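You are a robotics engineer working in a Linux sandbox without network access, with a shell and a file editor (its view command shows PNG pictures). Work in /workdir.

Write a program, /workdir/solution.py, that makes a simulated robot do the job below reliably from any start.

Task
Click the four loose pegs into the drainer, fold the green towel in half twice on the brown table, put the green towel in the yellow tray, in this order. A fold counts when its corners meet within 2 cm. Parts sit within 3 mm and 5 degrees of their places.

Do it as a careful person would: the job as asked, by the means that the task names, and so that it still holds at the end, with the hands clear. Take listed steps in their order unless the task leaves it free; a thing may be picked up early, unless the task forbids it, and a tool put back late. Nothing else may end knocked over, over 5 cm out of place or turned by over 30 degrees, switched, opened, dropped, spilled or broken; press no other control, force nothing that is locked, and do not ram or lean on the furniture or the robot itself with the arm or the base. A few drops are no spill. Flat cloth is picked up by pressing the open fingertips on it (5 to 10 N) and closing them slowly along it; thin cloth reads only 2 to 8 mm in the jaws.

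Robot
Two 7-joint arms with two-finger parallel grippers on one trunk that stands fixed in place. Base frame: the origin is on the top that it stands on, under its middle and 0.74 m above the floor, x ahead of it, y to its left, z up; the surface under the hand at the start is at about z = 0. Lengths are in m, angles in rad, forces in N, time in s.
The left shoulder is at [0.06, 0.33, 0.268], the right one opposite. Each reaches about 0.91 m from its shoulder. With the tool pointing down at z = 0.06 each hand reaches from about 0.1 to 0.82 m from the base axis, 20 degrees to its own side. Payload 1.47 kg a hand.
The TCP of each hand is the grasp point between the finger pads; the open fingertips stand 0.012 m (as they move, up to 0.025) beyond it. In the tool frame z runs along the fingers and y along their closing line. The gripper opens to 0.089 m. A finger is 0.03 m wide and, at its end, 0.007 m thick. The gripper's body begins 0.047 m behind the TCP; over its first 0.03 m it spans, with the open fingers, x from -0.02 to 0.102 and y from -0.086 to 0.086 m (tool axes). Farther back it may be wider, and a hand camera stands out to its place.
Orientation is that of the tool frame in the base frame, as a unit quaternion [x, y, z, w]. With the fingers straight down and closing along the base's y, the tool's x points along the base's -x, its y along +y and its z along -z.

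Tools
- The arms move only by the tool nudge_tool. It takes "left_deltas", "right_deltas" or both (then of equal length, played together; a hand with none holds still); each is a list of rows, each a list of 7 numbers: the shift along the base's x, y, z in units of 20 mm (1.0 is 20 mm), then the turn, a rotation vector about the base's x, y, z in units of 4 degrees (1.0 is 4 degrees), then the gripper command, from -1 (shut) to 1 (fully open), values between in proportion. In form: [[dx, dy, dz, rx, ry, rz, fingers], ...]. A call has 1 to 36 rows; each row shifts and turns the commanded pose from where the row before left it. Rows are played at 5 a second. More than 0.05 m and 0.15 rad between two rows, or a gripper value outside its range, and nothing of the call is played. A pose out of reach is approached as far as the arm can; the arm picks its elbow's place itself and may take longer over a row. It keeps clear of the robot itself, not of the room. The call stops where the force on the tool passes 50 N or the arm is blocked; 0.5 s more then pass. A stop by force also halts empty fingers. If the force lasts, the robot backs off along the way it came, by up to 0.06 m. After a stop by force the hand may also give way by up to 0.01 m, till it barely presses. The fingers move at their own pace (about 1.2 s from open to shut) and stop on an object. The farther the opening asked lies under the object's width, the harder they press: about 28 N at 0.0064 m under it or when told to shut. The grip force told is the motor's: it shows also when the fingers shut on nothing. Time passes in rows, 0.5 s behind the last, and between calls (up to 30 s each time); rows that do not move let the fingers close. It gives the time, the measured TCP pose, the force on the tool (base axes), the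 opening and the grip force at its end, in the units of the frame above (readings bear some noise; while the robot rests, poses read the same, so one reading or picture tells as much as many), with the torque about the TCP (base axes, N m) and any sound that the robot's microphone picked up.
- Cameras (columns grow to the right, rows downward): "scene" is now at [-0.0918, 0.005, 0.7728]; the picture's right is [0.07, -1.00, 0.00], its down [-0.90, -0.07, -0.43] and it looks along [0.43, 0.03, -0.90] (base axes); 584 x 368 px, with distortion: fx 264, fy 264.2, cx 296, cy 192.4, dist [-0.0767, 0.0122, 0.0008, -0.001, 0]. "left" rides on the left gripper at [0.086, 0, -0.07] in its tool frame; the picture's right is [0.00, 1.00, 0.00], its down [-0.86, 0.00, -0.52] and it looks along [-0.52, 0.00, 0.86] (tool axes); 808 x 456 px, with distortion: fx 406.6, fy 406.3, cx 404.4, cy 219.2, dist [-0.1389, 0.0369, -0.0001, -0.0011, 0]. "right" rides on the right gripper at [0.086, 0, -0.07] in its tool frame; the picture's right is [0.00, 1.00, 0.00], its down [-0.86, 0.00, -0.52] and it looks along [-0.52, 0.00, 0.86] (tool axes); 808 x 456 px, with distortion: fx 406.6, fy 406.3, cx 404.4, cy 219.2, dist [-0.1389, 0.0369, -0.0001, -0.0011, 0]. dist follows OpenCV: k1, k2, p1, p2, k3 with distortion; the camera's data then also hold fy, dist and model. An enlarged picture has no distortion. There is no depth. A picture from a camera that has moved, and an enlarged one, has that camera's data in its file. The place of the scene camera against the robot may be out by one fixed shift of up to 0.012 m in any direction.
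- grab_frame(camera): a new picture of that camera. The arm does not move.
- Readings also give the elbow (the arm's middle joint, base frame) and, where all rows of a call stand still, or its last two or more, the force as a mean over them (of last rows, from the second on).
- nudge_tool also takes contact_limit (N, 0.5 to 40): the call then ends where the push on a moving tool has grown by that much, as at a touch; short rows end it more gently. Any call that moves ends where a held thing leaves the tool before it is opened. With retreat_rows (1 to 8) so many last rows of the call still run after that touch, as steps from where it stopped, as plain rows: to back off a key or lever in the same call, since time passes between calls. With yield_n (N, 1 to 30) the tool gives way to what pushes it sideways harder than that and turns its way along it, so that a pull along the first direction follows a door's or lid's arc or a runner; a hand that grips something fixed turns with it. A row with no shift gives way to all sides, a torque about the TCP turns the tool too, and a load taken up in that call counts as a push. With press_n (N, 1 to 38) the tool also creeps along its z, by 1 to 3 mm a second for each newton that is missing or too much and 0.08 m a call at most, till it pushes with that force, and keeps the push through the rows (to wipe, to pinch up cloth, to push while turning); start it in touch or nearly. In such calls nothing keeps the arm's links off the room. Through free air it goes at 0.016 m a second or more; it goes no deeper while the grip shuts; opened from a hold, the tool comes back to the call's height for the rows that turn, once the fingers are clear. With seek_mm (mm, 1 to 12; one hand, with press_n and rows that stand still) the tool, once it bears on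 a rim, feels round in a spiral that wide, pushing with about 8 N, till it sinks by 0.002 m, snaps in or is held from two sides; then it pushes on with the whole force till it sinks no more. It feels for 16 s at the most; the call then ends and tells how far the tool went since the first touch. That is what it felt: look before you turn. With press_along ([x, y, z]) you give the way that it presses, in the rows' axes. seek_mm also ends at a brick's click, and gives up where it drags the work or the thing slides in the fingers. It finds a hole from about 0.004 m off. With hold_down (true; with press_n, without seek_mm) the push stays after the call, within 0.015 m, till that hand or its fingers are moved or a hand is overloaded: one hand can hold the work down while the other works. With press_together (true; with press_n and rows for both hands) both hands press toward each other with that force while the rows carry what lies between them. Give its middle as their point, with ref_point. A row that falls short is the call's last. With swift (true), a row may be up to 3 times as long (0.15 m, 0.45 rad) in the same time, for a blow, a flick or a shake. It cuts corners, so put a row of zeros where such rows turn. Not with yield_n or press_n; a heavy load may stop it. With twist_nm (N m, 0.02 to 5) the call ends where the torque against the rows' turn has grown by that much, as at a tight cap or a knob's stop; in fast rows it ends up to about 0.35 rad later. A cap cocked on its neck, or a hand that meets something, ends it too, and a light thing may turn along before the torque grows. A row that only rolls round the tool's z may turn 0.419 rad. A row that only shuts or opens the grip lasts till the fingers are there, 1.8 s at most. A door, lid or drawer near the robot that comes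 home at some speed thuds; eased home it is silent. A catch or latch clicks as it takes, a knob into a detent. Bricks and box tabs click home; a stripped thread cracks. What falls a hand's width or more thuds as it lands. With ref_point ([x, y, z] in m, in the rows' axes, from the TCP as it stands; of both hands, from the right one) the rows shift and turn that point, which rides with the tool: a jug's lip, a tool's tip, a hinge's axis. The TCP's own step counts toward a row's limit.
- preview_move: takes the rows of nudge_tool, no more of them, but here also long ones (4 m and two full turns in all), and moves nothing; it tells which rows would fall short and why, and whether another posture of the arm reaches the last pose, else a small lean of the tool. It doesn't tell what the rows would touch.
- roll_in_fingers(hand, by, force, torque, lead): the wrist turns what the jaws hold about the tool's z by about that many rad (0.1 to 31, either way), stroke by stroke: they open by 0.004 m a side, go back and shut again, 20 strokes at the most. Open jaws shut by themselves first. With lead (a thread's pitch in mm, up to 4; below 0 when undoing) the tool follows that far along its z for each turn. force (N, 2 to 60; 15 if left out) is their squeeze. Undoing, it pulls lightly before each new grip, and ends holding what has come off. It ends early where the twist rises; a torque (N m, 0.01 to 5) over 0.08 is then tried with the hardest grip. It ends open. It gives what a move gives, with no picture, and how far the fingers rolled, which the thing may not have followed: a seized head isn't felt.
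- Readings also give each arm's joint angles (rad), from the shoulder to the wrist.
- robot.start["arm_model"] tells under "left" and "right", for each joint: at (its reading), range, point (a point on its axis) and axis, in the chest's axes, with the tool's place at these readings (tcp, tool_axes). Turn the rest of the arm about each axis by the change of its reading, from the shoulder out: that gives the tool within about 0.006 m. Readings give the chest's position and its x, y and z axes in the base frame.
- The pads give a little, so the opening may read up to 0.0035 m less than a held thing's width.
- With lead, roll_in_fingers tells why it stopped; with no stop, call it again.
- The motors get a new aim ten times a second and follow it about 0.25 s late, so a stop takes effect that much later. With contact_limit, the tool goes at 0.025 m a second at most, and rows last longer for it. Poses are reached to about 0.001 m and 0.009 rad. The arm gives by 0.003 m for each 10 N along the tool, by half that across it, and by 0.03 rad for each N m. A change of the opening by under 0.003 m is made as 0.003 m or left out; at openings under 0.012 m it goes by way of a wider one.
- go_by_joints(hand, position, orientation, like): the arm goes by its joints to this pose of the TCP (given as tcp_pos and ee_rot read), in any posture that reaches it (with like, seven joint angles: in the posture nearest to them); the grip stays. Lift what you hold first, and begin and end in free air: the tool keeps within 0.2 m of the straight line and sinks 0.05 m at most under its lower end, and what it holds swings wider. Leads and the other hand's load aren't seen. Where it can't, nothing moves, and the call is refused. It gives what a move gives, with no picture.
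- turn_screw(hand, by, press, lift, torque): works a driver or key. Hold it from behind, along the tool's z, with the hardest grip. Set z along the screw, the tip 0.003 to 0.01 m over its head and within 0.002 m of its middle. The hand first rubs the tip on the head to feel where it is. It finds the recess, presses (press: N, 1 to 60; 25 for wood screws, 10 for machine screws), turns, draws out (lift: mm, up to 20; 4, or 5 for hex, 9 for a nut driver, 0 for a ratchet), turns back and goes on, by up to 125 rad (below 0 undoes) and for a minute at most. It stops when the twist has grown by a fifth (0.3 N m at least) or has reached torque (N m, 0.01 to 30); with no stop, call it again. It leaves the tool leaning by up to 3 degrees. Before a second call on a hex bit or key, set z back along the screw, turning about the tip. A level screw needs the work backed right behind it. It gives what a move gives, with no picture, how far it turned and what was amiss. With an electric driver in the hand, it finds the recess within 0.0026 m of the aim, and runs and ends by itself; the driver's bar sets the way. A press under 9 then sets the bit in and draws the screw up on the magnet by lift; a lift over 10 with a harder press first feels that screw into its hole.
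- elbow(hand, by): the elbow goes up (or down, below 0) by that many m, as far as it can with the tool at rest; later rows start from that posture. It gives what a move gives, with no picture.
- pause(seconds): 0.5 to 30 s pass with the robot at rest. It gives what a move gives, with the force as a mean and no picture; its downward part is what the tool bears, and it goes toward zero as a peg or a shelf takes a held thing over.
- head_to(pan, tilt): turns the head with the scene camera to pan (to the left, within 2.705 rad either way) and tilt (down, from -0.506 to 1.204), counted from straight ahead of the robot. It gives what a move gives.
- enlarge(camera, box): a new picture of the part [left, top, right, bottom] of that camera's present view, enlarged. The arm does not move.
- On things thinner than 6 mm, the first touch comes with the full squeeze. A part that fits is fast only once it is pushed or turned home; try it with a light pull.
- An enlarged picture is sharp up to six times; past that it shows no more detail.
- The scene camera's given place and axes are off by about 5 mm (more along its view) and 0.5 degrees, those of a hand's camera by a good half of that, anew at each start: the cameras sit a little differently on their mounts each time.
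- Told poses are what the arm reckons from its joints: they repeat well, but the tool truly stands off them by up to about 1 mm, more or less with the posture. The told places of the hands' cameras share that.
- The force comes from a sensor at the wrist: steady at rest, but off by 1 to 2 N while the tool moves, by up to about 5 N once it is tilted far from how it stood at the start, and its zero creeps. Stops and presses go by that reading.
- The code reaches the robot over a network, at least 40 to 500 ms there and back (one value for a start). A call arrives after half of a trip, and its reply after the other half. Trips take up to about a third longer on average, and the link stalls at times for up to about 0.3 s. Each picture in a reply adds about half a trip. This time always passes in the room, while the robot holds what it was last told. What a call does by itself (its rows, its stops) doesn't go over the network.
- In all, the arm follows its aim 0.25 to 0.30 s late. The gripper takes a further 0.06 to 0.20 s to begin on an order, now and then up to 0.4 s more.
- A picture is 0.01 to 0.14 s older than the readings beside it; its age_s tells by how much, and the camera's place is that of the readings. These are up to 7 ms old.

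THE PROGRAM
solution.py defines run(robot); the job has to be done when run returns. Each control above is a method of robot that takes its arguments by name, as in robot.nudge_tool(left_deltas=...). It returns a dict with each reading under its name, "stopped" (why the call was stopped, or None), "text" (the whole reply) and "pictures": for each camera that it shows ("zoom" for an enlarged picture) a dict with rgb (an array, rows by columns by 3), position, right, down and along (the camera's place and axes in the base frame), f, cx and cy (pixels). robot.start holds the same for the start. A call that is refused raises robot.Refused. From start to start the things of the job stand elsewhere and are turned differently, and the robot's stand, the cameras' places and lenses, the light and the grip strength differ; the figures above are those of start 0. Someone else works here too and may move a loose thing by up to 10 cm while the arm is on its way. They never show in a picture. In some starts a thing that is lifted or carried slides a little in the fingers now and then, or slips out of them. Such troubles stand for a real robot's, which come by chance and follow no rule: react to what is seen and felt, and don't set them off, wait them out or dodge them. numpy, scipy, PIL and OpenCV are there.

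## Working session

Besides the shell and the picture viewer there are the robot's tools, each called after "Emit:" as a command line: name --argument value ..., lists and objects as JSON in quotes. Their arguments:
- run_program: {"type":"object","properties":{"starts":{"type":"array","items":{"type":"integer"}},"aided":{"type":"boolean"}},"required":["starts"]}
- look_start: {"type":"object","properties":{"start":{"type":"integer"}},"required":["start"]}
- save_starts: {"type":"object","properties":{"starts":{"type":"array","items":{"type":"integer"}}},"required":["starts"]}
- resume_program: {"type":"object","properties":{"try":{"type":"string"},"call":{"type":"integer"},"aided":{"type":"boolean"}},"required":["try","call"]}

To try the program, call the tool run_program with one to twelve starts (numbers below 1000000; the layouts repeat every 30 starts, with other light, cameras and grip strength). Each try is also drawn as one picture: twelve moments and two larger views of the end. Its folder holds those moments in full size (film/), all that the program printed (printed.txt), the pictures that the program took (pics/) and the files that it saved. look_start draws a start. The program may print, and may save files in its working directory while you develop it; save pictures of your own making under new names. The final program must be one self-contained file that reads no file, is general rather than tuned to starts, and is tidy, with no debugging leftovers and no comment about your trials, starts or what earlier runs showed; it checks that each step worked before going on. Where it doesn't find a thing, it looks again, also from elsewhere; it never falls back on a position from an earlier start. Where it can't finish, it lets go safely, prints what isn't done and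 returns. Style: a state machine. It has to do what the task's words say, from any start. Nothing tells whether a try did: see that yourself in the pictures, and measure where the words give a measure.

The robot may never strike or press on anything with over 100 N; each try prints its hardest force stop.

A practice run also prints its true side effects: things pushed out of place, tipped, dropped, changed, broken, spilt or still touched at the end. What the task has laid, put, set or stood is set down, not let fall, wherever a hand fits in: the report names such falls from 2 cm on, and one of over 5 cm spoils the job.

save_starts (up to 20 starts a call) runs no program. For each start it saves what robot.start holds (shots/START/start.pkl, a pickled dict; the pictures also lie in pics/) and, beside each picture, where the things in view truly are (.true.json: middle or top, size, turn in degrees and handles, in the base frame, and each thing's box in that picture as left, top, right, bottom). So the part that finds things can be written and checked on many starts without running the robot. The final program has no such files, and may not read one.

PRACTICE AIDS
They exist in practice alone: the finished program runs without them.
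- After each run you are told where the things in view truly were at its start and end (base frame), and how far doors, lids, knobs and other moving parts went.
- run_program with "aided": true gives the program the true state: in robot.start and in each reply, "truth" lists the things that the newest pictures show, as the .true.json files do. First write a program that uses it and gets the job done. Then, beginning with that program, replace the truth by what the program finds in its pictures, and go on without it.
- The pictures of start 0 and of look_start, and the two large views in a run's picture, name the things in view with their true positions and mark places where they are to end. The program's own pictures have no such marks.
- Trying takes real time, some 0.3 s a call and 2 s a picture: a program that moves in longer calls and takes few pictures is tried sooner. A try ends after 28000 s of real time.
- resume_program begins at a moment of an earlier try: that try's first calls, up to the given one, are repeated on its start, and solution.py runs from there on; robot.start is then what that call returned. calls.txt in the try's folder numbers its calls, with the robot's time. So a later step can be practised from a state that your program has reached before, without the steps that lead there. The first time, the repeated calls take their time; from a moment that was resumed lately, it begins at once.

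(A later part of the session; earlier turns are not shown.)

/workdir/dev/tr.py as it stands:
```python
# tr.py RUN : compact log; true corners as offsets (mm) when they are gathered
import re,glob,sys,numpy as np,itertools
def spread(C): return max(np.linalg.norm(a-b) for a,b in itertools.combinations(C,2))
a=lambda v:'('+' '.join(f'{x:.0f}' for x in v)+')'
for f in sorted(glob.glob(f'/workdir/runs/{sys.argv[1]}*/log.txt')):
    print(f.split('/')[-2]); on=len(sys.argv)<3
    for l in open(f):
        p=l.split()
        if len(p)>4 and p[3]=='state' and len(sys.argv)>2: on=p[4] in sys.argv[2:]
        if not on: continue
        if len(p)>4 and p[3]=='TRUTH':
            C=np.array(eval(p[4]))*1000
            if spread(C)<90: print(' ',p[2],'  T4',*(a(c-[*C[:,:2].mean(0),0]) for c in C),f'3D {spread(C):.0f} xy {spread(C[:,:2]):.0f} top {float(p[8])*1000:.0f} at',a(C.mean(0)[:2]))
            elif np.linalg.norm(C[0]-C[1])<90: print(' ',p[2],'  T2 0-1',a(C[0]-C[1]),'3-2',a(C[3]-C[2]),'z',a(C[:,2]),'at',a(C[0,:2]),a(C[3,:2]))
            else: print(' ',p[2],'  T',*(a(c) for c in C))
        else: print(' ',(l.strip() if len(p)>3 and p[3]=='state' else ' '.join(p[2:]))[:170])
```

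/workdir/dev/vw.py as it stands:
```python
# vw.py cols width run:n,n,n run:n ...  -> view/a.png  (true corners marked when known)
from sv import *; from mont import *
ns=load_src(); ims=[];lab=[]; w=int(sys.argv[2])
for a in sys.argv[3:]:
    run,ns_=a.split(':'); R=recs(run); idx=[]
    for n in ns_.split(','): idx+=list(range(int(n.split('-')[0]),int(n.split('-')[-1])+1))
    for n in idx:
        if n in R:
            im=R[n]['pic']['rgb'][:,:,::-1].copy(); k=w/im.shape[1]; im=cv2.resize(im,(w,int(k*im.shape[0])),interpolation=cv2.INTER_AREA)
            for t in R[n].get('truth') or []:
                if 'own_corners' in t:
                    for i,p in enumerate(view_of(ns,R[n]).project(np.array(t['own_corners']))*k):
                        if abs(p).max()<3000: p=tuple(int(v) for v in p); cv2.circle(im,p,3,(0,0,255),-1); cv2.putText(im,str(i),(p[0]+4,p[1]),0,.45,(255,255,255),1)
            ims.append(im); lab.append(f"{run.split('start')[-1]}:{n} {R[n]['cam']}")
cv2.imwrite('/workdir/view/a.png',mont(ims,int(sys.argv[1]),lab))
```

View /workdir/view/a.png

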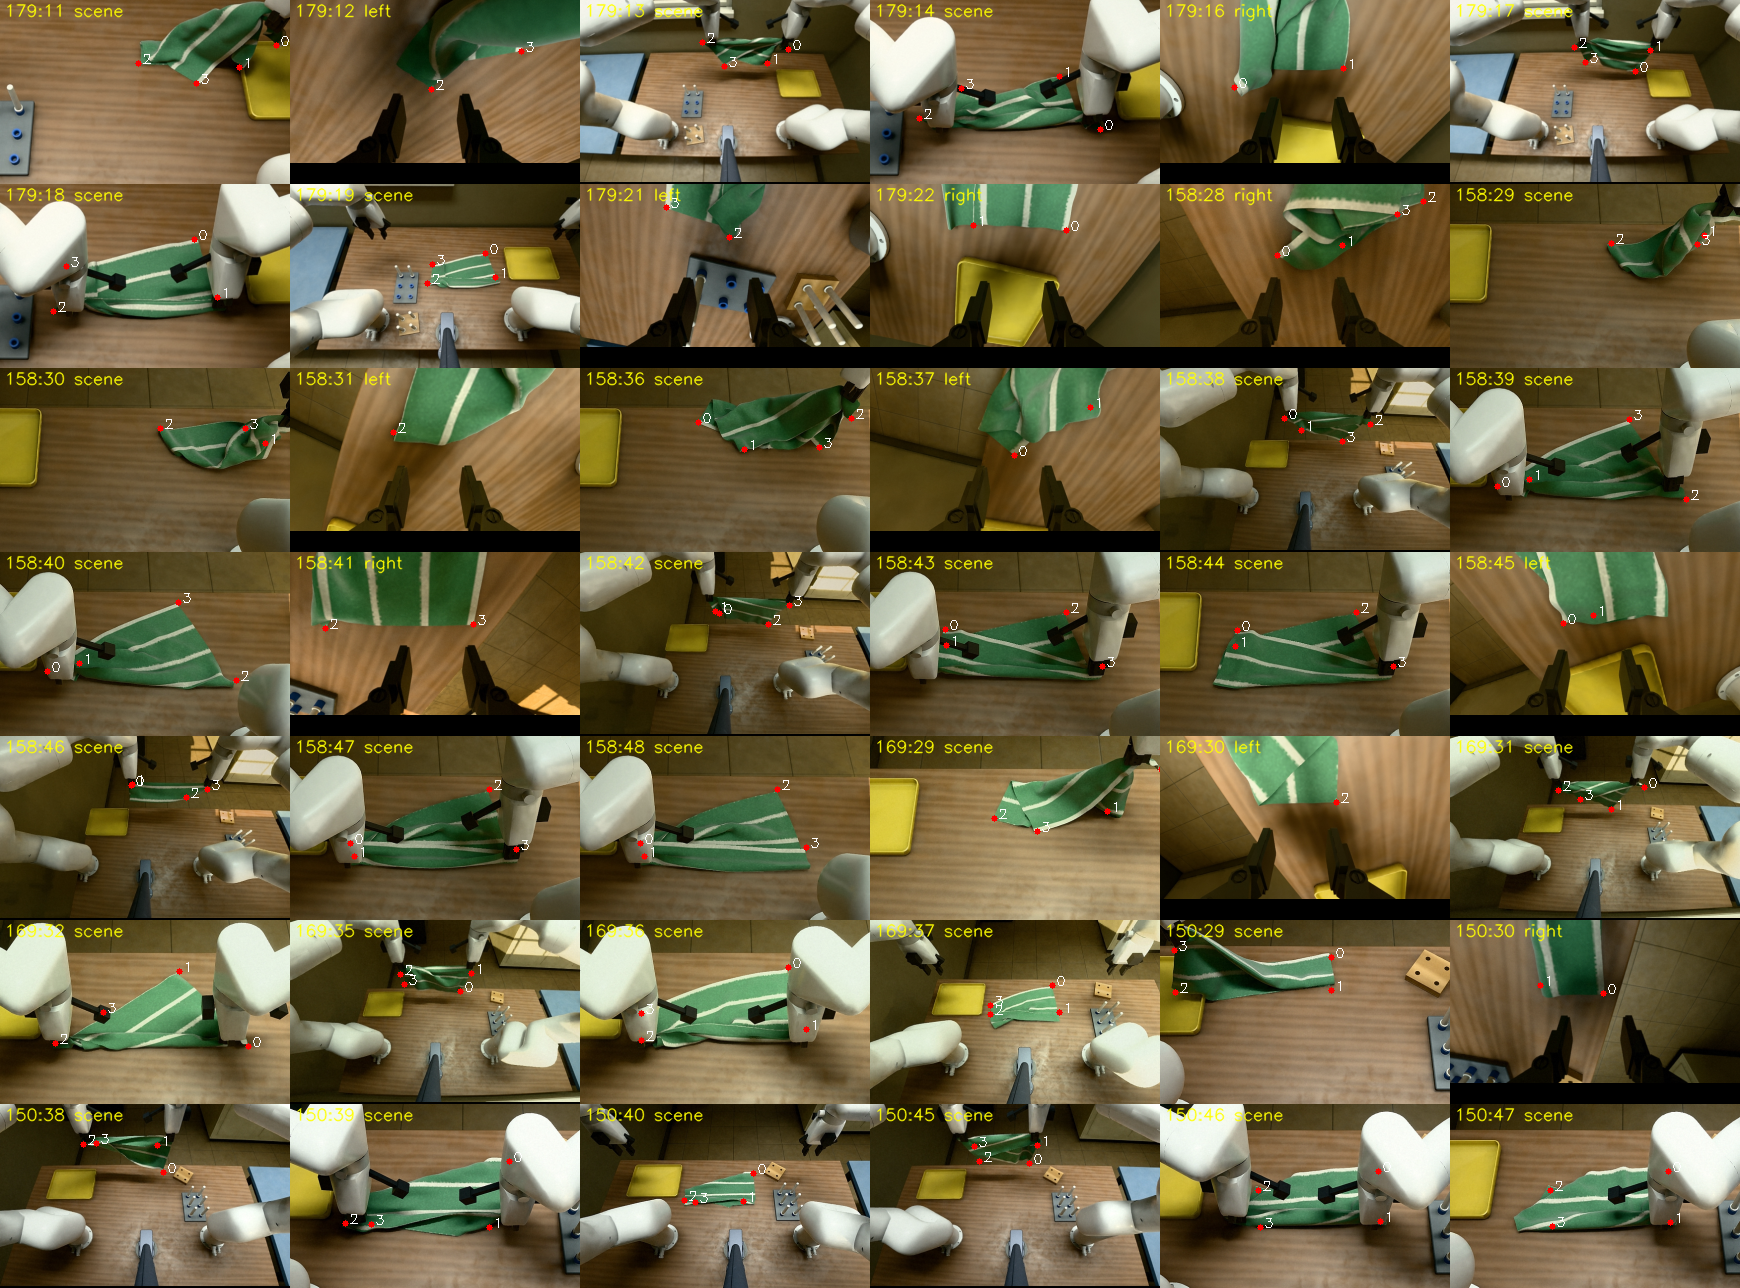

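```bash
cd /workdir; grep -h " edge \| end \| box " runs/050*/log.txt | cut -d' ' -f3- | cut -c1-110 | awk '{printf "%s | ", $0; if (NR%2==0) print ""}'; python dev/tr.py 050_start155 size_up fold_once fold_twice | tail -22;  python dev/tr.py 050_start165 size_up fold_once fold_twice | tail -12
```

```text
v26 edge ([0.3915,-0.0002] 1.832 [0.127,0.0559]) | v32 edge ([0.4894,-0.1095] 1.481 [0.2677,0.1145]) | 
v39 far edge ([0.3907,0.0947] 1.892 [0.3785,0.2972]) -0.06931 | v40 edge ([0.3906,0.107] 1.893 [0.4132,0.3796]) | 
v46 far edge ([0.4002,0.0879] 1.701 [0.2979,0.1755]) -0.05977 | v8 edge ([0.2574,-0.1552] 1.631 [0.1083,0.0601]) | 
v17 far edge ([0.3876,-0.2581] 1.24 [0.327,0.1824]) -0.07242 | v23 far edge ([0.3738,-0.2603] 1.152 [0.3439,0.1625]) -0.08623 | 
v27 far edge ([0.3196,-0.2238] 1.452 [0.2932,0.1556]) -0.1404 | v32 far edge ([0.3677,-0.1953] 1.956 [0.3397,0.1829]) -0.0923 | 
v36 far edge ([0.3485,-0.2161] 1.558 [0.2697,0.051]) -0.1115 | v40 far edge ([0.3678,-0.1597] 1.946 [0.3339,0.2192]) -0.0922 | 
v45 far edge ([0.3907,-0.2372] 1.173 [0.3422,0.0586]) -0.06932 | v51 far edge ([0.3557,-0.2445] 1.237 [0.3143,0.0333]) -0.1043 | 
v8 edge ([0.285,0.0464] 1.978 [0.1596,0.0425]) | v14 far edge ([0.4048,0.0423] 1.915 [0.3838,0.3028]) -0.05522 | 
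v15 edge ([0.4055,0.0513] 1.921 [0.3796,0.3736]) | v17 end left [0.3266,0.2245] stripe 0.1125 depth 0.038 | 
v18 end right [0.4577,-0.1317] stripe 0.1305 depth 0.234 | v20 far edge ([0.4616,0.0067] 1.597 [0.3467,0.3391]) 0.001604 | 
v21 edge ([0.4634,0.0103] 1.597 [0.38,0.3766]) | v23 end left [0.448,0.1999] stripe 0.1395 depth 0.21 | 
v24 end right [0.4578,-0.1799] stripe 0.141 depth 0.226 | v26 far edge ([0.4638,0.0055] 1.576 [0.3661,0.342]) 0.0038 | 
v27 edge ([0.4671,0.0032] 1.576 [0.3814,0.381]) | v29 end left [0.4544,0.1939] stripe 0.1305 depth 0.222 | 
v30 end right [0.4548,-0.1875] stripe 0.131 depth 0.222 | v33 box ([0.3698,-0.062] 1.616 [0.3858,0.1556]) | 
v26 edge ([0.3556,0.1619] 1.204 [0.2014,0.0916]) | v32 far edge ([0.3957,0.3112] 1.165 [0.4912,0.2025]) -0.04192 | 
v33 edge ([0.3642,0.2235] 1.179 [0.3962,0.3262]) | v35 end left [0.4249,0.4128] stripe 0.13 depth 0.212 | 
v43 edge ([0.4423,0.312] 1.652 [0.3828,0.2423]) | v49 far edge ([0.3448,0.2102] 1.293 [0.3608,0.1232]) -0.09284 | 
v26 edge ([0.3268,-0.2624] 1.234 [0.184,0.0874]) | v33 edge ([0.4231,-0.1561] 1.787 [0.3538,0.1935]) | 
v39 far edge ([0.359,-0.0638] 1.967 [0.3198,0.0894]) -0.07858 | v43 far edge ([0.3587,-0.0782] 1.806 [0.3414,0.2468]) -0.07894 | 
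v47 far edge ([0.3601,-0.08] 1.9 [0.3728,0.2552]) -0.07753 | v26 edge ([0.2512,0.1126] 1.15 [0.1608,0.0624]) | 
v32 edge ([0.4755,0.4559] 1.979 [0.163,0.0605]) | v39 edge ([0.4207,0.3686] 1.439 [0.3526,0.227]) | 
v45 edge ([0.4288,0.3636] 1.712 [0.3789,0.1318]) | v8 edge ([0.2774,-0.1067] 1.31 [0.1749,0.0171]) | 
v14 far edge ([0.3749,-0.1294] 1.338 [0.3292,0.0786]) -0.08513 | v18 far edge ([0.4731,-0.1289] 1.513 [0.3212,0.2599]) 0.01313 | 
v19 edge ([0.4774,-0.1255] 1.477 [0.3741,0.2365]) | v25 far edge ([0.3782,-0.1565] 1.182 [0.3644,0.2756]) -0.08176 | 
v30 far edge ([0.3872,-0.1675] 1.24 [0.3144,0.0745]) -0.07278 | v34 far edge ([0.3711,-0.1271] 1.344 [0.3033,0.0831]) -0.08887 | 
v38 far edge ([0.3732,-0.0695] 1.975 [0.354,0.248]) -0.08679 | v43 far edge ([0.3664,-0.0682] 1.951 [0.3359,0.1244]) -0.0936 | 
v47 far edge ([0.4677,-0.1281] 1.591 [0.3257,0.3031]) 0.007692 | v48 edge ([0.4684,-0.0953] 1.599 [0.3781,0.3586]) | 
v50 end left [0.4425,0.0931] stripe 0.1295 depth 0.21 | v51 end right [0.4538,-0.2848] stripe 0.132 depth 0.224 | 
v26 edge ([0.3494,0.1597] 1.879 [0.128,0.0488]) | v30 edge ([0.3487,0.161] 1.889 [0.1306,0.0458]) | 
v37 far edge ([0.3466,0.2733] 1.933 [0.2961,0.1428]) -0.09405 | v41 far edge ([0.3242,0.2506] 1.285 [0.34,0.1188]) -0.1164 | 
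v45 far edge ([0.3494,0.2768] 1.964 [0.3838,0.1689]) -0.09123 | v8 edge ([0.3176,-0.144] 1.176 [0.1756,0.0162]) | 
v14 far edge ([0.3849,-0.2373] 1.497 [0.3255,0.2271]) -0.07505 | v18 far edge ([0.3909,-0.2361] 1.457 [0.3411,0.2657]) -0.06908 | 
v19 edge ([0.3961,-0.2021] 1.478 [0.4,0.3329]) | v21 end left [0.3967,-0.0013] stripe 0.1445 depth 0.158 | 
v22 end right [0.3617,-0.3998] stripe 0.1405 depth 0.154 | v24 far edge ([0.4613,-0.2443] 1.524 [0.3412,0.3108]) 0.001288 | 
v25 edge ([0.4647,-0.2096] 1.543 [0.3852,0.3706]) | v27 end left [0.4513,-0.0166] stripe 0.1305 depth 0.22 | 
v28 end right [0.4419,-0.4017] stripe 0.1305 depth 0.22 | v31 box ([0.378,-0.2777] 1.59 [0.4002,0.1401]) | 
v26 edge ([0.3997,-0.32] 1.455 [0.1712,0.077]) | v33 far edge ([0.3746,-0.0995] 1.92 [0.335,0.1022]) -0.08538 | 
v37 far edge ([0.4562,-0.1651] 1.542 [0.376,0.2941]) -0.003816 | v26 edge ([0.3268,-0.2245] 1.164 [0.1665,0.0915]) | 
v32 far edge ([0.363,0.016] 1.917 [0.435,0.0494]) -0.09704 | v36 far edge ([0.4155,0.0208] 1.889 [0.3774,0.2417]) -0.04446 | 
v37 edge ([0.4096,0.042] 1.908 [0.39,0.1939]) | v46 far edge ([0.4224,-0.0026] 1.425 [0.3646,0.3199]) -0.03758 | 
v47 edge ([0.4216,-0.0235] 1.42 [0.3811,0.3732]) | v49 end left [0.449,0.1651] stripe 0.139 depth 0.218 | 
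v50 end right [0.3903,-0.2115] stripe 0.1385 depth 0.184 | v8 edge ([0.2846,-0.0652] 1.571 [0.,0.]) | 
v14 far edge ([0.3413,-0.0873] 1.868 [0.305,0.182]) -0.1187 | v18 far edge ([0.4021,-0.085] 1.826 [0.3256,0.2852]) -0.05787 | 
v19 edge ([0.3973,-0.059] 1.832 [0.3654,0.3198]) | v21 end left [0.3448,0.1161] stripe nan depth 0.14 | 
v22 end right [0.4413,-0.2363] stripe 0.1405 depth 0.204 | v24 edge ([0.4609,-0.1316] 1.31 [0.3957,0.2344]) | 
v30 far edge ([0.3368,-0.0539] 1.906 [0.3659,0.1286]) -0.1232 | v34 far edge ([0.3406,-0.0961] 1.722 [0.3552,0.0804]) -0.1194 | 
v38 far edge ([0.36,-0.1465] 1.19 [0.3777,0.2246]) -0.09995 | v43 far edge ([0.3746,-0.1445] 1.188 [0.3448,0.2135]) -0.08543 | 
v47 far edge ([0.3859,-0.1236] 1.179 [0.3375,0.2207]) -0.07414 | v48 edge ([0.3843,-0.1325] 1.172 [0.3432,0.2523]) | 
v50 end left [0.443,0.029] stripe 0.128 depth 0.194 |   v18 end right [0.4577,-0.1317] stripe 0.1305 depth 0.234
  v18 nipped (left right) (0.0291 0.0255 0.0063 0.0063 0.006 0.0057) w (0.0015 0.0024) ([0.2864,0.186,0.0265] [0.403,-0.1317,0.0268])
  c75 t156 v20 state size_up 410
  v21   T (451 195 1) (313 153 4) (285 -183 10) (458 -179 7)
  v21 edge ([0.4634,0.0103] 1.597 [0.38,0.3766])
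  v22 tray now [-0.003,0.001] 0.004907
  v23 end left [0.448,0.1999] stripe 0.1395 depth 0.21
  v24 end right [0.4578,-0.1799] stripe 0.141 depth 0.226
  v24 nipped (left right) (0.0257 0.0255 0.0051 0.0063 0.0045 0.006) w (0.0024 0.0024) ([0.3973,0.176,0.0263] [0.4064,-0.1669,0.0264])
  c98 t203 v26 state size_up 542
  v27   T (283 189 2) (456 185 7) (456 -188 9) (283 -183 7)
  v27 edge ([0.4671,0.0032] 1.576 [0.3814,0.381])
  v28 tray now [-0.003,0.001] 0.004907
  v29 end left [0.4544,0.1939] stripe 0.1305 depth 0.222
  v30 end right [0.4548,-0.1875] stripe 0.131 depth 0.222
  v30 nipped (left right) (0.0255 0.0254 0.0045 0.0039 0.0072 0.0027) w (0.0024 0.0027) ([0.3245,0.1735,0.0264] [0.3245,-0.1722,0.0271])
  c114 t241 v30 state fold_once 630
  c120 t255 v32 state fold_twice 689
  v33   T2 0-1 (-4 7 -8) 3-2 (-3 1 -14) z (1 9 44 30) at (425 124) (422 -237)
  v33 box ([0.3698,-0.062] 1.616 [0.3858,0.1556])
  v33 SETBACK the towel did not fold as it should
  v34   T2 0-1 (-4 7 -8) 3-2 (-3 1 -14) z (1 9 44 30) at (425 124) (422 -237)
  v25   T (281 -12 5) (450 -26 8) (443 -398 2) (286 -380 3)
  v25 edge ([0.4647,-0.2096] 1.543 [0.3852,0.3706])
  v26 tray now [-0.004,-0.002] -0.004907
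  v27 end left [0.4513,-0.0166] stripe 0.1305 depth 0.22
  v28 end right [0.4419,-0.4017] stripe 0.1305 depth 0.22
  v28 nipped (left right) (0.0257 0.0261 0.0065 0.0065 0.0056 0.0056) w (0.0024 0.0024) ([0.3211,-0.0352,0.0263] [0.3131,-0.3763,0.0277])
  c109 t227 v28 state fold_once 679
  c115 t241 v30 state fold_twice 740
  v31   T2 0-1 (-8 9 -5) 3-2 (-45 50 -27) z (4 9 28 1) at (422 -79) (378 -407)
  v31 box ([0.378,-0.2777] 1.59 [0.4002,0.1401])
  v31 SETBACK the towel did not fold as it should
  v32   T2 0-1 (-8 9 -5) 3-2 (-45 50 -27) z (4 9 28 1) at (422 -79) (378 -407)
```

```bash
cd /workdir/dev; python vw.py 4 430 050_start155:27,29-33 050_start165:19,21,22,25,27-31 050_start163:50-52 050_start160:29-30 050_start166:37-38 050_start164:27,29; grep -B6 -A1 "SETBACK" ../runs/050_start166/log.txt | head -12 | cut -c1-250;  grep -B5 -A2 "SETBACK" ../runs/050_start164/log.txt | cut -c1-250; tail -32 ../runs/050_start166/calls.txt | head -22 | cut -c1-200
```

```text
c161 t241 v35 state open_up 604
c163 t246 v35 stretch 0.3162 (0.0024 0.0024) {left:True right:True}
c167 t252 v37   TRUTH [[0.45,-0.303,0.001],[0.287,-0.271,0.009],[0.254,0.092,0.022],[0.454,0.072,0.001]] open 0.74 top 0.033 tcp ([0.2595,0.0436,0.0407] [0.2667,-0.2607,0.0404])
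c167 t252 v37 far edge ([0.4562,-0.1651] 1.542 [0.376,0.2941]) -0.003816
c168 t254 v37 state size_up 652
c169 t257 v37 stopped stopped in row 11 (left hand): the arm was blocked; the commanded pose is now the measured one
c169 t257 v37 SETBACK stopped in row 11 (left hand): the arm was blocked; the commanded pose is now the measured one
c170 t257 v38   TRUTH [[0.45,-0.303,0.001],[0.288,-0.266,0.011],[0.275,0.087,0.006],[0.454,0.072,0.001]] open 0.76 top 0.022 tcp ([0.3217,0.1287,0.2171] [0.3264,-0.3341,0.2189])
c170 t257 v38 state put_down 657
c171 t258 v38 state size_up 658
c172 t259 v38 stopped stopped in row 3 (left hand): the arm was blocked (forearm on something outside); the commanded pose is now the measured one
c172 t259 v38 SETBACK stopped in row 3 (left hand): the arm was blocked (forearm on something outside); the commanded pose is now the measured one
c119 t202 v26 edge ([0.3494,0.1597] 1.879 [0.128,0.0488])
c119 t202 v26 state take_corner 376
c120 t202 v27   TRUTH [[0.362,0.146,0.001],[0.285,0.2,0.001],[0.154,0.177,0.001],[0.224,0.198,0.013]] open 0.2 top 0.056 tcp ([0.3602,0.6101,0.2608] [0.36,-0.2203,0.2594])
c123 t208 v28 corner left ([0.155,0.1915] -0.9825 1.337) ([0.1836,0.1568] -0.8813 False) true#2 15mm z0.001
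c126 t220 v28 stopped stopped in row 17 (left hand): the arm was blocked (upper arm on something outside); the commanded pose is now the measured one
c126 t220 v28 SETBACK stopped in row 17 (left hand): the arm was blocked (upper arm on something outside); the commanded pose is now the measured one
c127 t220 v29   TRUTH [[0.362,0.146,0.001],[0.285,0.2,0.001],[0.154,0.177,0.001],[0.224,0.198,0.013]] open 0.2 top 0.056 tcp ([0.1957,0.1616,0.118] [0.36,-0.2203,0.2594])
c127 t220 v29 state put_down 405
148 219.6 s nudge_tool
149 219.6 s enlarge
150 221.3 s nudge_tool
151 225.1 s nudge_tool
152 226.3 s go_by_joints
153 226.4 s enlarge
154 226.5 s preview_move
155 231.1 s nudge_tool
156 231.2 s grab_frame
157 232.4 s nudge_tool
158 234.4 s nudge_tool
159 238.8 s nudge_tool
160 239.5 s nudge_tool
161 240.7 s nudge_tool
162 243.5 s nudge_tool
163 245.7 s nudge_tool
164 245.7 s grab_frame
165 248.3 s nudge_tool
166 252.5 s nudge_tool
167 252.6 s enlarge
168 254.3 s nudge_tool
169 256.9 s nudge_tool
```

View /workdir/view/a.png

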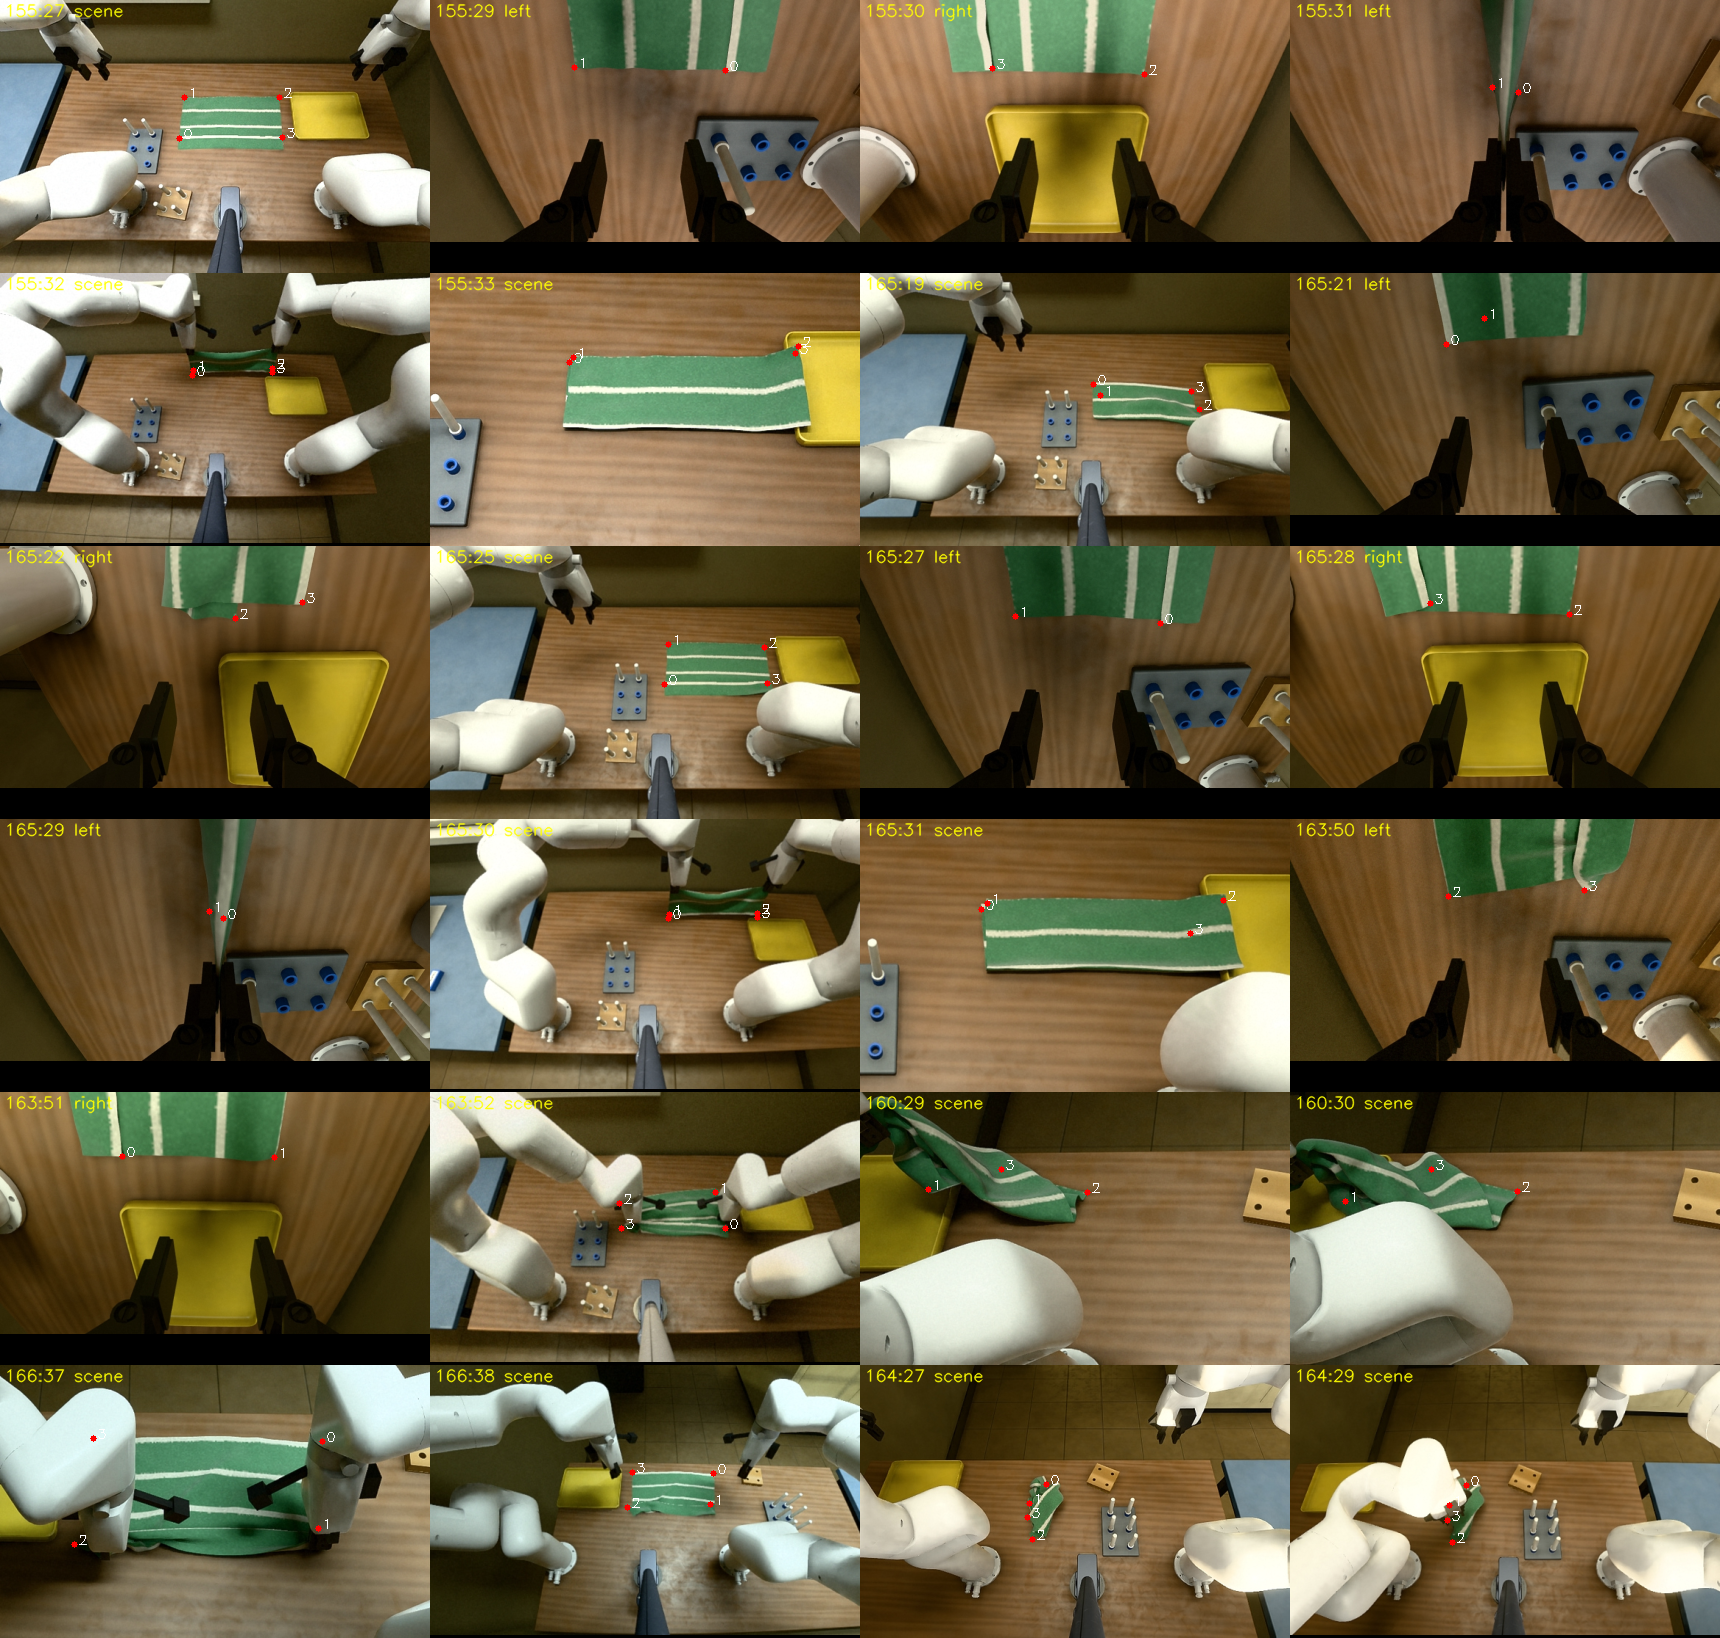

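```bash
cd /workdir; wc -l src/*.py dev/*.py | tail -60; cat src/00_head.py src/10_camera.py
```

```text
    61 src/00_head.py
   164 src/10_camera.py
   223 src/20_motion.py
   203 src/30_things.py
   142 src/40_towel.py
    57 src/50_job.py
   139 src/55_pegs.py
   139 src/58_room.py
   215 src/60_spread.py
   204 src/65_fold.py
    31 src/90_run.py
     7 dev/build.py
    21 dev/chk1.py
     9 dev/crop.py
     4 dev/ed.py
    62 dev/fit_fingers.py
    18 dev/flow.py
    16 dev/folds.py
    29 dev/layouts.py
    70 dev/lib0.py
     7 dev/lst.py
    25 dev/mock.py
    22 dev/mock2.py
    29 dev/mock3.py
    12 dev/mont.py
   149 dev/old_65_fold.py
    37 dev/rec.py
    13 dev/res.py
    12 dev/show.py
    16 dev/sq.py
    41 dev/sv.py
    12 dev/t1.py
    19 dev/t_cloth.py
    30 dev/t_corner.py
    11 dev/t_heap.py
    22 dev/t_hem.py
     6 dev/t_lay.py
    40 dev/t_pegs.py
    14 dev/t_plan.py
    18 dev/t_survey.py
    16 dev/tr.py
    15 dev/vw.py
    58 dev/x_a.py
     3 dev/x_b.py
    33 dev/x_cloth.py
    47 dev/x_end.py
    11 dev/x_hem.py
    28 dev/x_line.py
    34 dev/x_pin2.py
    48 dev/x_pinch.py
    38 dev/x_re.py
    40 dev/x_s.py
    19 dev/x_two.py
    11 dev/zc.py
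  2750 total
"""Click four pegs into the drainer, spread and fold the towel twice, and lay it in the tray."""
import contextlib
import itertools
from collections import namedtuple
from functools import cached_property

import cv2
import numpy as np
from scipy import ndimage, optimize
from scipy.spatial.transform import Rotation

# ---------------------------------------------------------------- the robot (m, rad)
HANDS = ("left", "right")
SIDE = {"left": 1.0, "right": -1.0}
OTHER = {"left": "right", "right": "left"}
BASE = {hand: np.array([0.06, 0.33 * SIDE[hand]]) for hand in HANDS}
SHOULDER_Z = 0.268
WRIST_BACK, WRIST_ASIDE = 0.247, 0.076      # the wrist's middle, from the TCP
WRIST_RANGE = (0.21, 0.615)                 # its comfortable distances from the shoulder
UPPER_ARM, FOREARM = 0.298, 0.351
ELBOW_BACK = 0.14                           # how far the elbow may go behind the shoulder
MAX_OPENING = 0.089
ROW_SHIFT, ROW_TURN, MAX_ROWS = 0.02, np.radians(4.0), 36
UP = np.array([0.0, 0.0, 1.0])


class Setback(Exception):
    """A step did not work; the state machine looks again and decides how to go on."""


class Slipped(Setback):
    """What was held has left the fingers."""


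def wrap(angle):
    return (angle + np.pi) % (2 * np.pi) - np.pi


def unit(vector):
    return np.asarray(vector, float) / np.maximum(np.linalg.norm(vector, axis=-1, keepdims=True), 1e-9)


def heading(vector):
    return np.arctan2(vector[1], vector[0])


def direction(angle):
    return np.stack([np.cos(angle), np.sin(angle)], -1)


def across(vector):
    return np.asarray(vector)[..., 1::-1] * (-1.0, 1.0)


def at(xy, z):
    xy = np.asarray(xy, float)[..., :2]
    return np.concatenate([xy, np.broadcast_to(z, xy.shape[:-1])[..., None]], -1)


def distance(a, b):
    return float(np.linalg.norm(np.asarray(a, float) - np.asarray(b, float)))
# ---------------------------------------------------------------- cameras
CAMERA_PLACE = np.array([0.086, 0.0, -0.07])
CAMERA_AXES = np.array([[0.0, 1.0, 0.0], [-0.8564, 0.0, -0.5163], [-0.5163, 0.0, 0.8564]])
MOUNT_SPREAD = np.array([0.0016, 0.0016, 0.004, 0.004, 0.004, 0.004])
# Edges of a fully open finger as its camera sees them (tool axes), with the number of points taken on each.
FINGER_EDGES = (((0.015, 0.0521, -0.002), (0.015, 0.0521, 0.0087), 8),
                ((0.015, 0.0511, 0.0107), (0.015, 0.0481, 0.0107), 4),
                ((0.011, 0.0445, 0.0105), (-0.011, 0.0445, 0.0105), 10),
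                ((-0.0145, 0.0445, 0.0065), (-0.0145, 0.0445, -0.016), 10))


class View:
    """A picture with its camera's geometry; shift and turn (base axes) correct the told place and axes."""

    def __init__(self, picture, shift=0.0, turn=np.eye(3)):
        self.rgb = np.ascontiguousarray(picture["rgb"], np.uint8)
        self.shift, self.turn = shift, turn
        self.axes = np.array([picture[key] for key in ("right", "down", "along")], float) @ turn.T
        self.position = np.array(picture["position"], float) + shift
        self.focal = np.array([picture["f"], picture.get("fy", picture["f"])], float)
        self.centre = np.array([picture["cx"], picture["cy"]], float)
        self.dist = np.array(picture.get("dist", np.zeros(5)), float)
        self.size = np.array(self.rgb.shape[1::-1])

    def _distort(self, xy):
        k1, k2, p1, p2, k3 = self.dist
        x, y = xy[..., 0], xy[..., 1]
        r2 = np.minimum(x * x + y * y, 3.0)
        gain = 1 + r2 * (k1 + r2 * (k2 + r2 * k3))
        return np.stack([x * gain + 2 * p1 * x * y + p2 * (r2 + 2 * x * x),
                         y * gain + p1 * (r2 + 2 * y * y) + 2 * p2 * x * y], -1)

    def project_local(self, local):
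        depth = np.maximum(local[..., 2:], 1e-4)
        return self._distort(local[..., :2] / depth) * self.focal + self.centre

    def project(self, points):
        return self.project_local((np.asarray(points, float) - self.position) @ self.axes.T)

    def rays(self, pixels):
        seen = (np.asarray(pixels, float) - self.centre) / self.focal
        xy = seen.copy()
        for _ in range(12):
            xy += seen - self._distort(xy)
        return np.concatenate([xy, np.ones_like(xy[..., :1])], -1) @ self.axes

    def on_level(self, pixels, z=0.0):
        """Where the pixels' rays meet the level z, as x and y."""
        rays = self.rays(pixels)
        return self.position[:2] + rays[..., :2] * (z - self.position[2]) / np.minimum(rays[..., 2:], -1e-3)

    def shows(self, pixels, margin=0.0):
        return np.all((pixels >= margin) & (pixels <= self.size - 1 - margin), -1)

    def sample(self, image, points, outside=0.0):
        return sample(image, self.project(points), outside)

    @cached_property
    def colours(self):
        """Red, green and blue, lightly smoothed."""
        return cv2.split(cv2.GaussianBlur(self.rgb.astype(np.float32), (0, 0), 0.8))

    @cached_property
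    def edge_tensor(self):
        tones = [16 * np.sqrt(plane + 4) for plane in self.colours]
        du = [cv2.Sobel(plane, -1, 1, 0, scale=0.125) for plane in tones]
        dv = [cv2.Sobel(plane, -1, 0, 1, scale=0.125) for plane in tones]
        return cv2.merge([sum(a * b for a, b in zip(*pair)) for pair in ((du, du), (du, dv), (dv, dv))])

    def edge_match(self, points, tangents):
        """From -1 to 1 for each point of an outline: how well the picture shows an edge that runs its way."""
        pixels = self.project(points)
        run = self.project(points + 1e-3 * tangents) - pixels
        u, v = np.moveaxis(run / (np.linalg.norm(run, axis=-1, keepdims=True) + 1e-9), -1, 0)
        uu, uv, vv = np.moveaxis(sample(self.edge_tensor, pixels), -1, 0)
        along = np.maximum(uu * u * u + 2 * uv * u * v + vv * v * v, 0)
        over, along = np.sqrt(np.maximum(uu + vv - along, 0)), np.sqrt(along)
        return (over - along) / (over + along + 7.0)


def hand_view(picture, tcp, mount):
    """A hand camera's picture, tied to the TCP's reading; mount corrects the camera in its own axes."""
    told = View(picture)
    place = tcp + (CAMERA_AXES @ CAMERA_PLACE + mount[:3]) @ told.axes
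    return View(picture, place - told.position, Rotation.from_rotvec(mount[3:] @ told.axes).as_matrix())


def find_mount(view):
    """How a hand's camera truly sits, from the outline of its open fingers; None if that is not clear."""
    starts, ways, sides = (np.array(part) for part in zip(*[
        ((np.add(a, share * np.subtract(b, a))) * (1, side, 1), np.subtract(b, a) * (1, side, 1), side)
        for side in (-1, 1) for a, b, count in FINGER_EDGES for share in np.linspace(0, 1, count)]))

    def project(points, scaled):
        mount = scaled * MOUNT_SPREAD
        local = (points - CAMERA_PLACE) @ CAMERA_AXES.T - mount[:3]
        return view.project_local(local @ Rotation.from_rotvec(mount[3:]).as_matrix())

    pixels = project(starts, np.zeros(6))
    tangents = project(starts + 0.01 * ways, np.zeros(6)) - pixels
    normals = tangents[:, ::-1] * (-1, 1) * (sides / np.linalg.norm(tangents, axis=1))[:, None]
    grey = cv2.GaussianBlur(view.rgb.mean(2).astype(np.float32), (0, 0), 1.0)

    def rise(image, places):
        return sample(image, places + normals) - sample(image, places - normals)

    shifts = np.array(list(itertools.product(range(-30, 31), repeat=2)))[:, None]
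    votes = np.clip(rise(np.log(grey + 25), pixels + shifts), -0.1, 0.15)
    for side in (-1, 1):
        pixels[sides == side] += shifts[votes[:, sides == side].sum(1).argmax(), 0]
    steps = np.arange(-4, 4.01, 0.1)[:, None] * np.ones(len(pixels))
    for _ in range(3):
        rises = rise(grey, pixels + steps[..., None] * normals)
        edges = pixels + np.average(steps, 0, np.maximum(rises - 0.5 * rises.max(0), 1e-9))[:, None] * normals
        clear = rises.max(0) > 3
        fit = optimize.least_squares(lambda m: np.r_[((project(starts, m) - edges) * normals).sum(1)[clear] / 0.6, m],
                                     np.zeros(6), loss="soft_l1")
        pixels = project(starts, fit.x)
    good = np.sum(np.abs(fit.fun[:-6]) < 1.5) > 0.62 * len(clear) and np.abs(fit.x).max() < 4.5
    return fit.x * MOUNT_SPREAD if good else None


def sample(image, pixels, outside=0.0):
    """Bilinear values of an image at any array of pixels."""
    flat = np.clip(pixels, -1e4, 1e4).reshape(-1, 2).astype(np.float32)
    count = len(flat)
    flat = np.resize(flat, (-(-count // 1024), 1024, 2))
    values = cv2.remap(image, flat, None, cv2.INTER_LINEAR, borderValue=(outside,) * 4)
    return values.reshape((-1,) + image.shape[2:])[:count].reshape(pixels.shape[:-1] + image.shape[2:])


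class Grid:
    """A map of part of the table: columns run along x, rows along y."""

    def __init__(self, low, high, step):
        self.low, self.step = np.array(low, float), step
        counts = np.ceil((np.array(high) - self.low) / step).astype(int) + 1
        self.xy = self.low + step * np.stack(np.meshgrid(np.arange(counts[0]), np.arange(counts[1])), -1)
        self.shape = self.xy.shape[:2]

    def level(self, z):
        return np.concatenate([self.xy, np.full(self.shape + (1,), z)], -1)

    def cell(self, xy):
        return (np.asarray(xy, float) - self.low) / self.step

    def place(self, cell):
        return self.low + self.step * np.asarray(cell, float)


def climb(score, start, steps, rounds=4, reach=2):
    """Maximises score (of an array of parameter sets) on ever finer grids; gives the parameters and their score."""
    best, steps = np.array(start, float), np.array(steps, float)
    for _ in range(rounds):
        trials = best + steps * np.array(list(itertools.product(range(-reach, reach + 1), repeat=len(best))))
        scores = score(trials)
        best, steps, reach = trials[scores.argmax()], steps / 2, min(reach, 2)
    return best, float(scores.max())


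def peaks(values, radius, count):
    """Cells (column, row) of the highest local maxima of a map."""
    rows, columns = np.nonzero((values == ndimage.maximum_filter(values, 2 * radius + 1)) & (values > 0))
    return np.stack([columns, rows], 1)[np.argsort(-values[rows, columns])[:count]]
```

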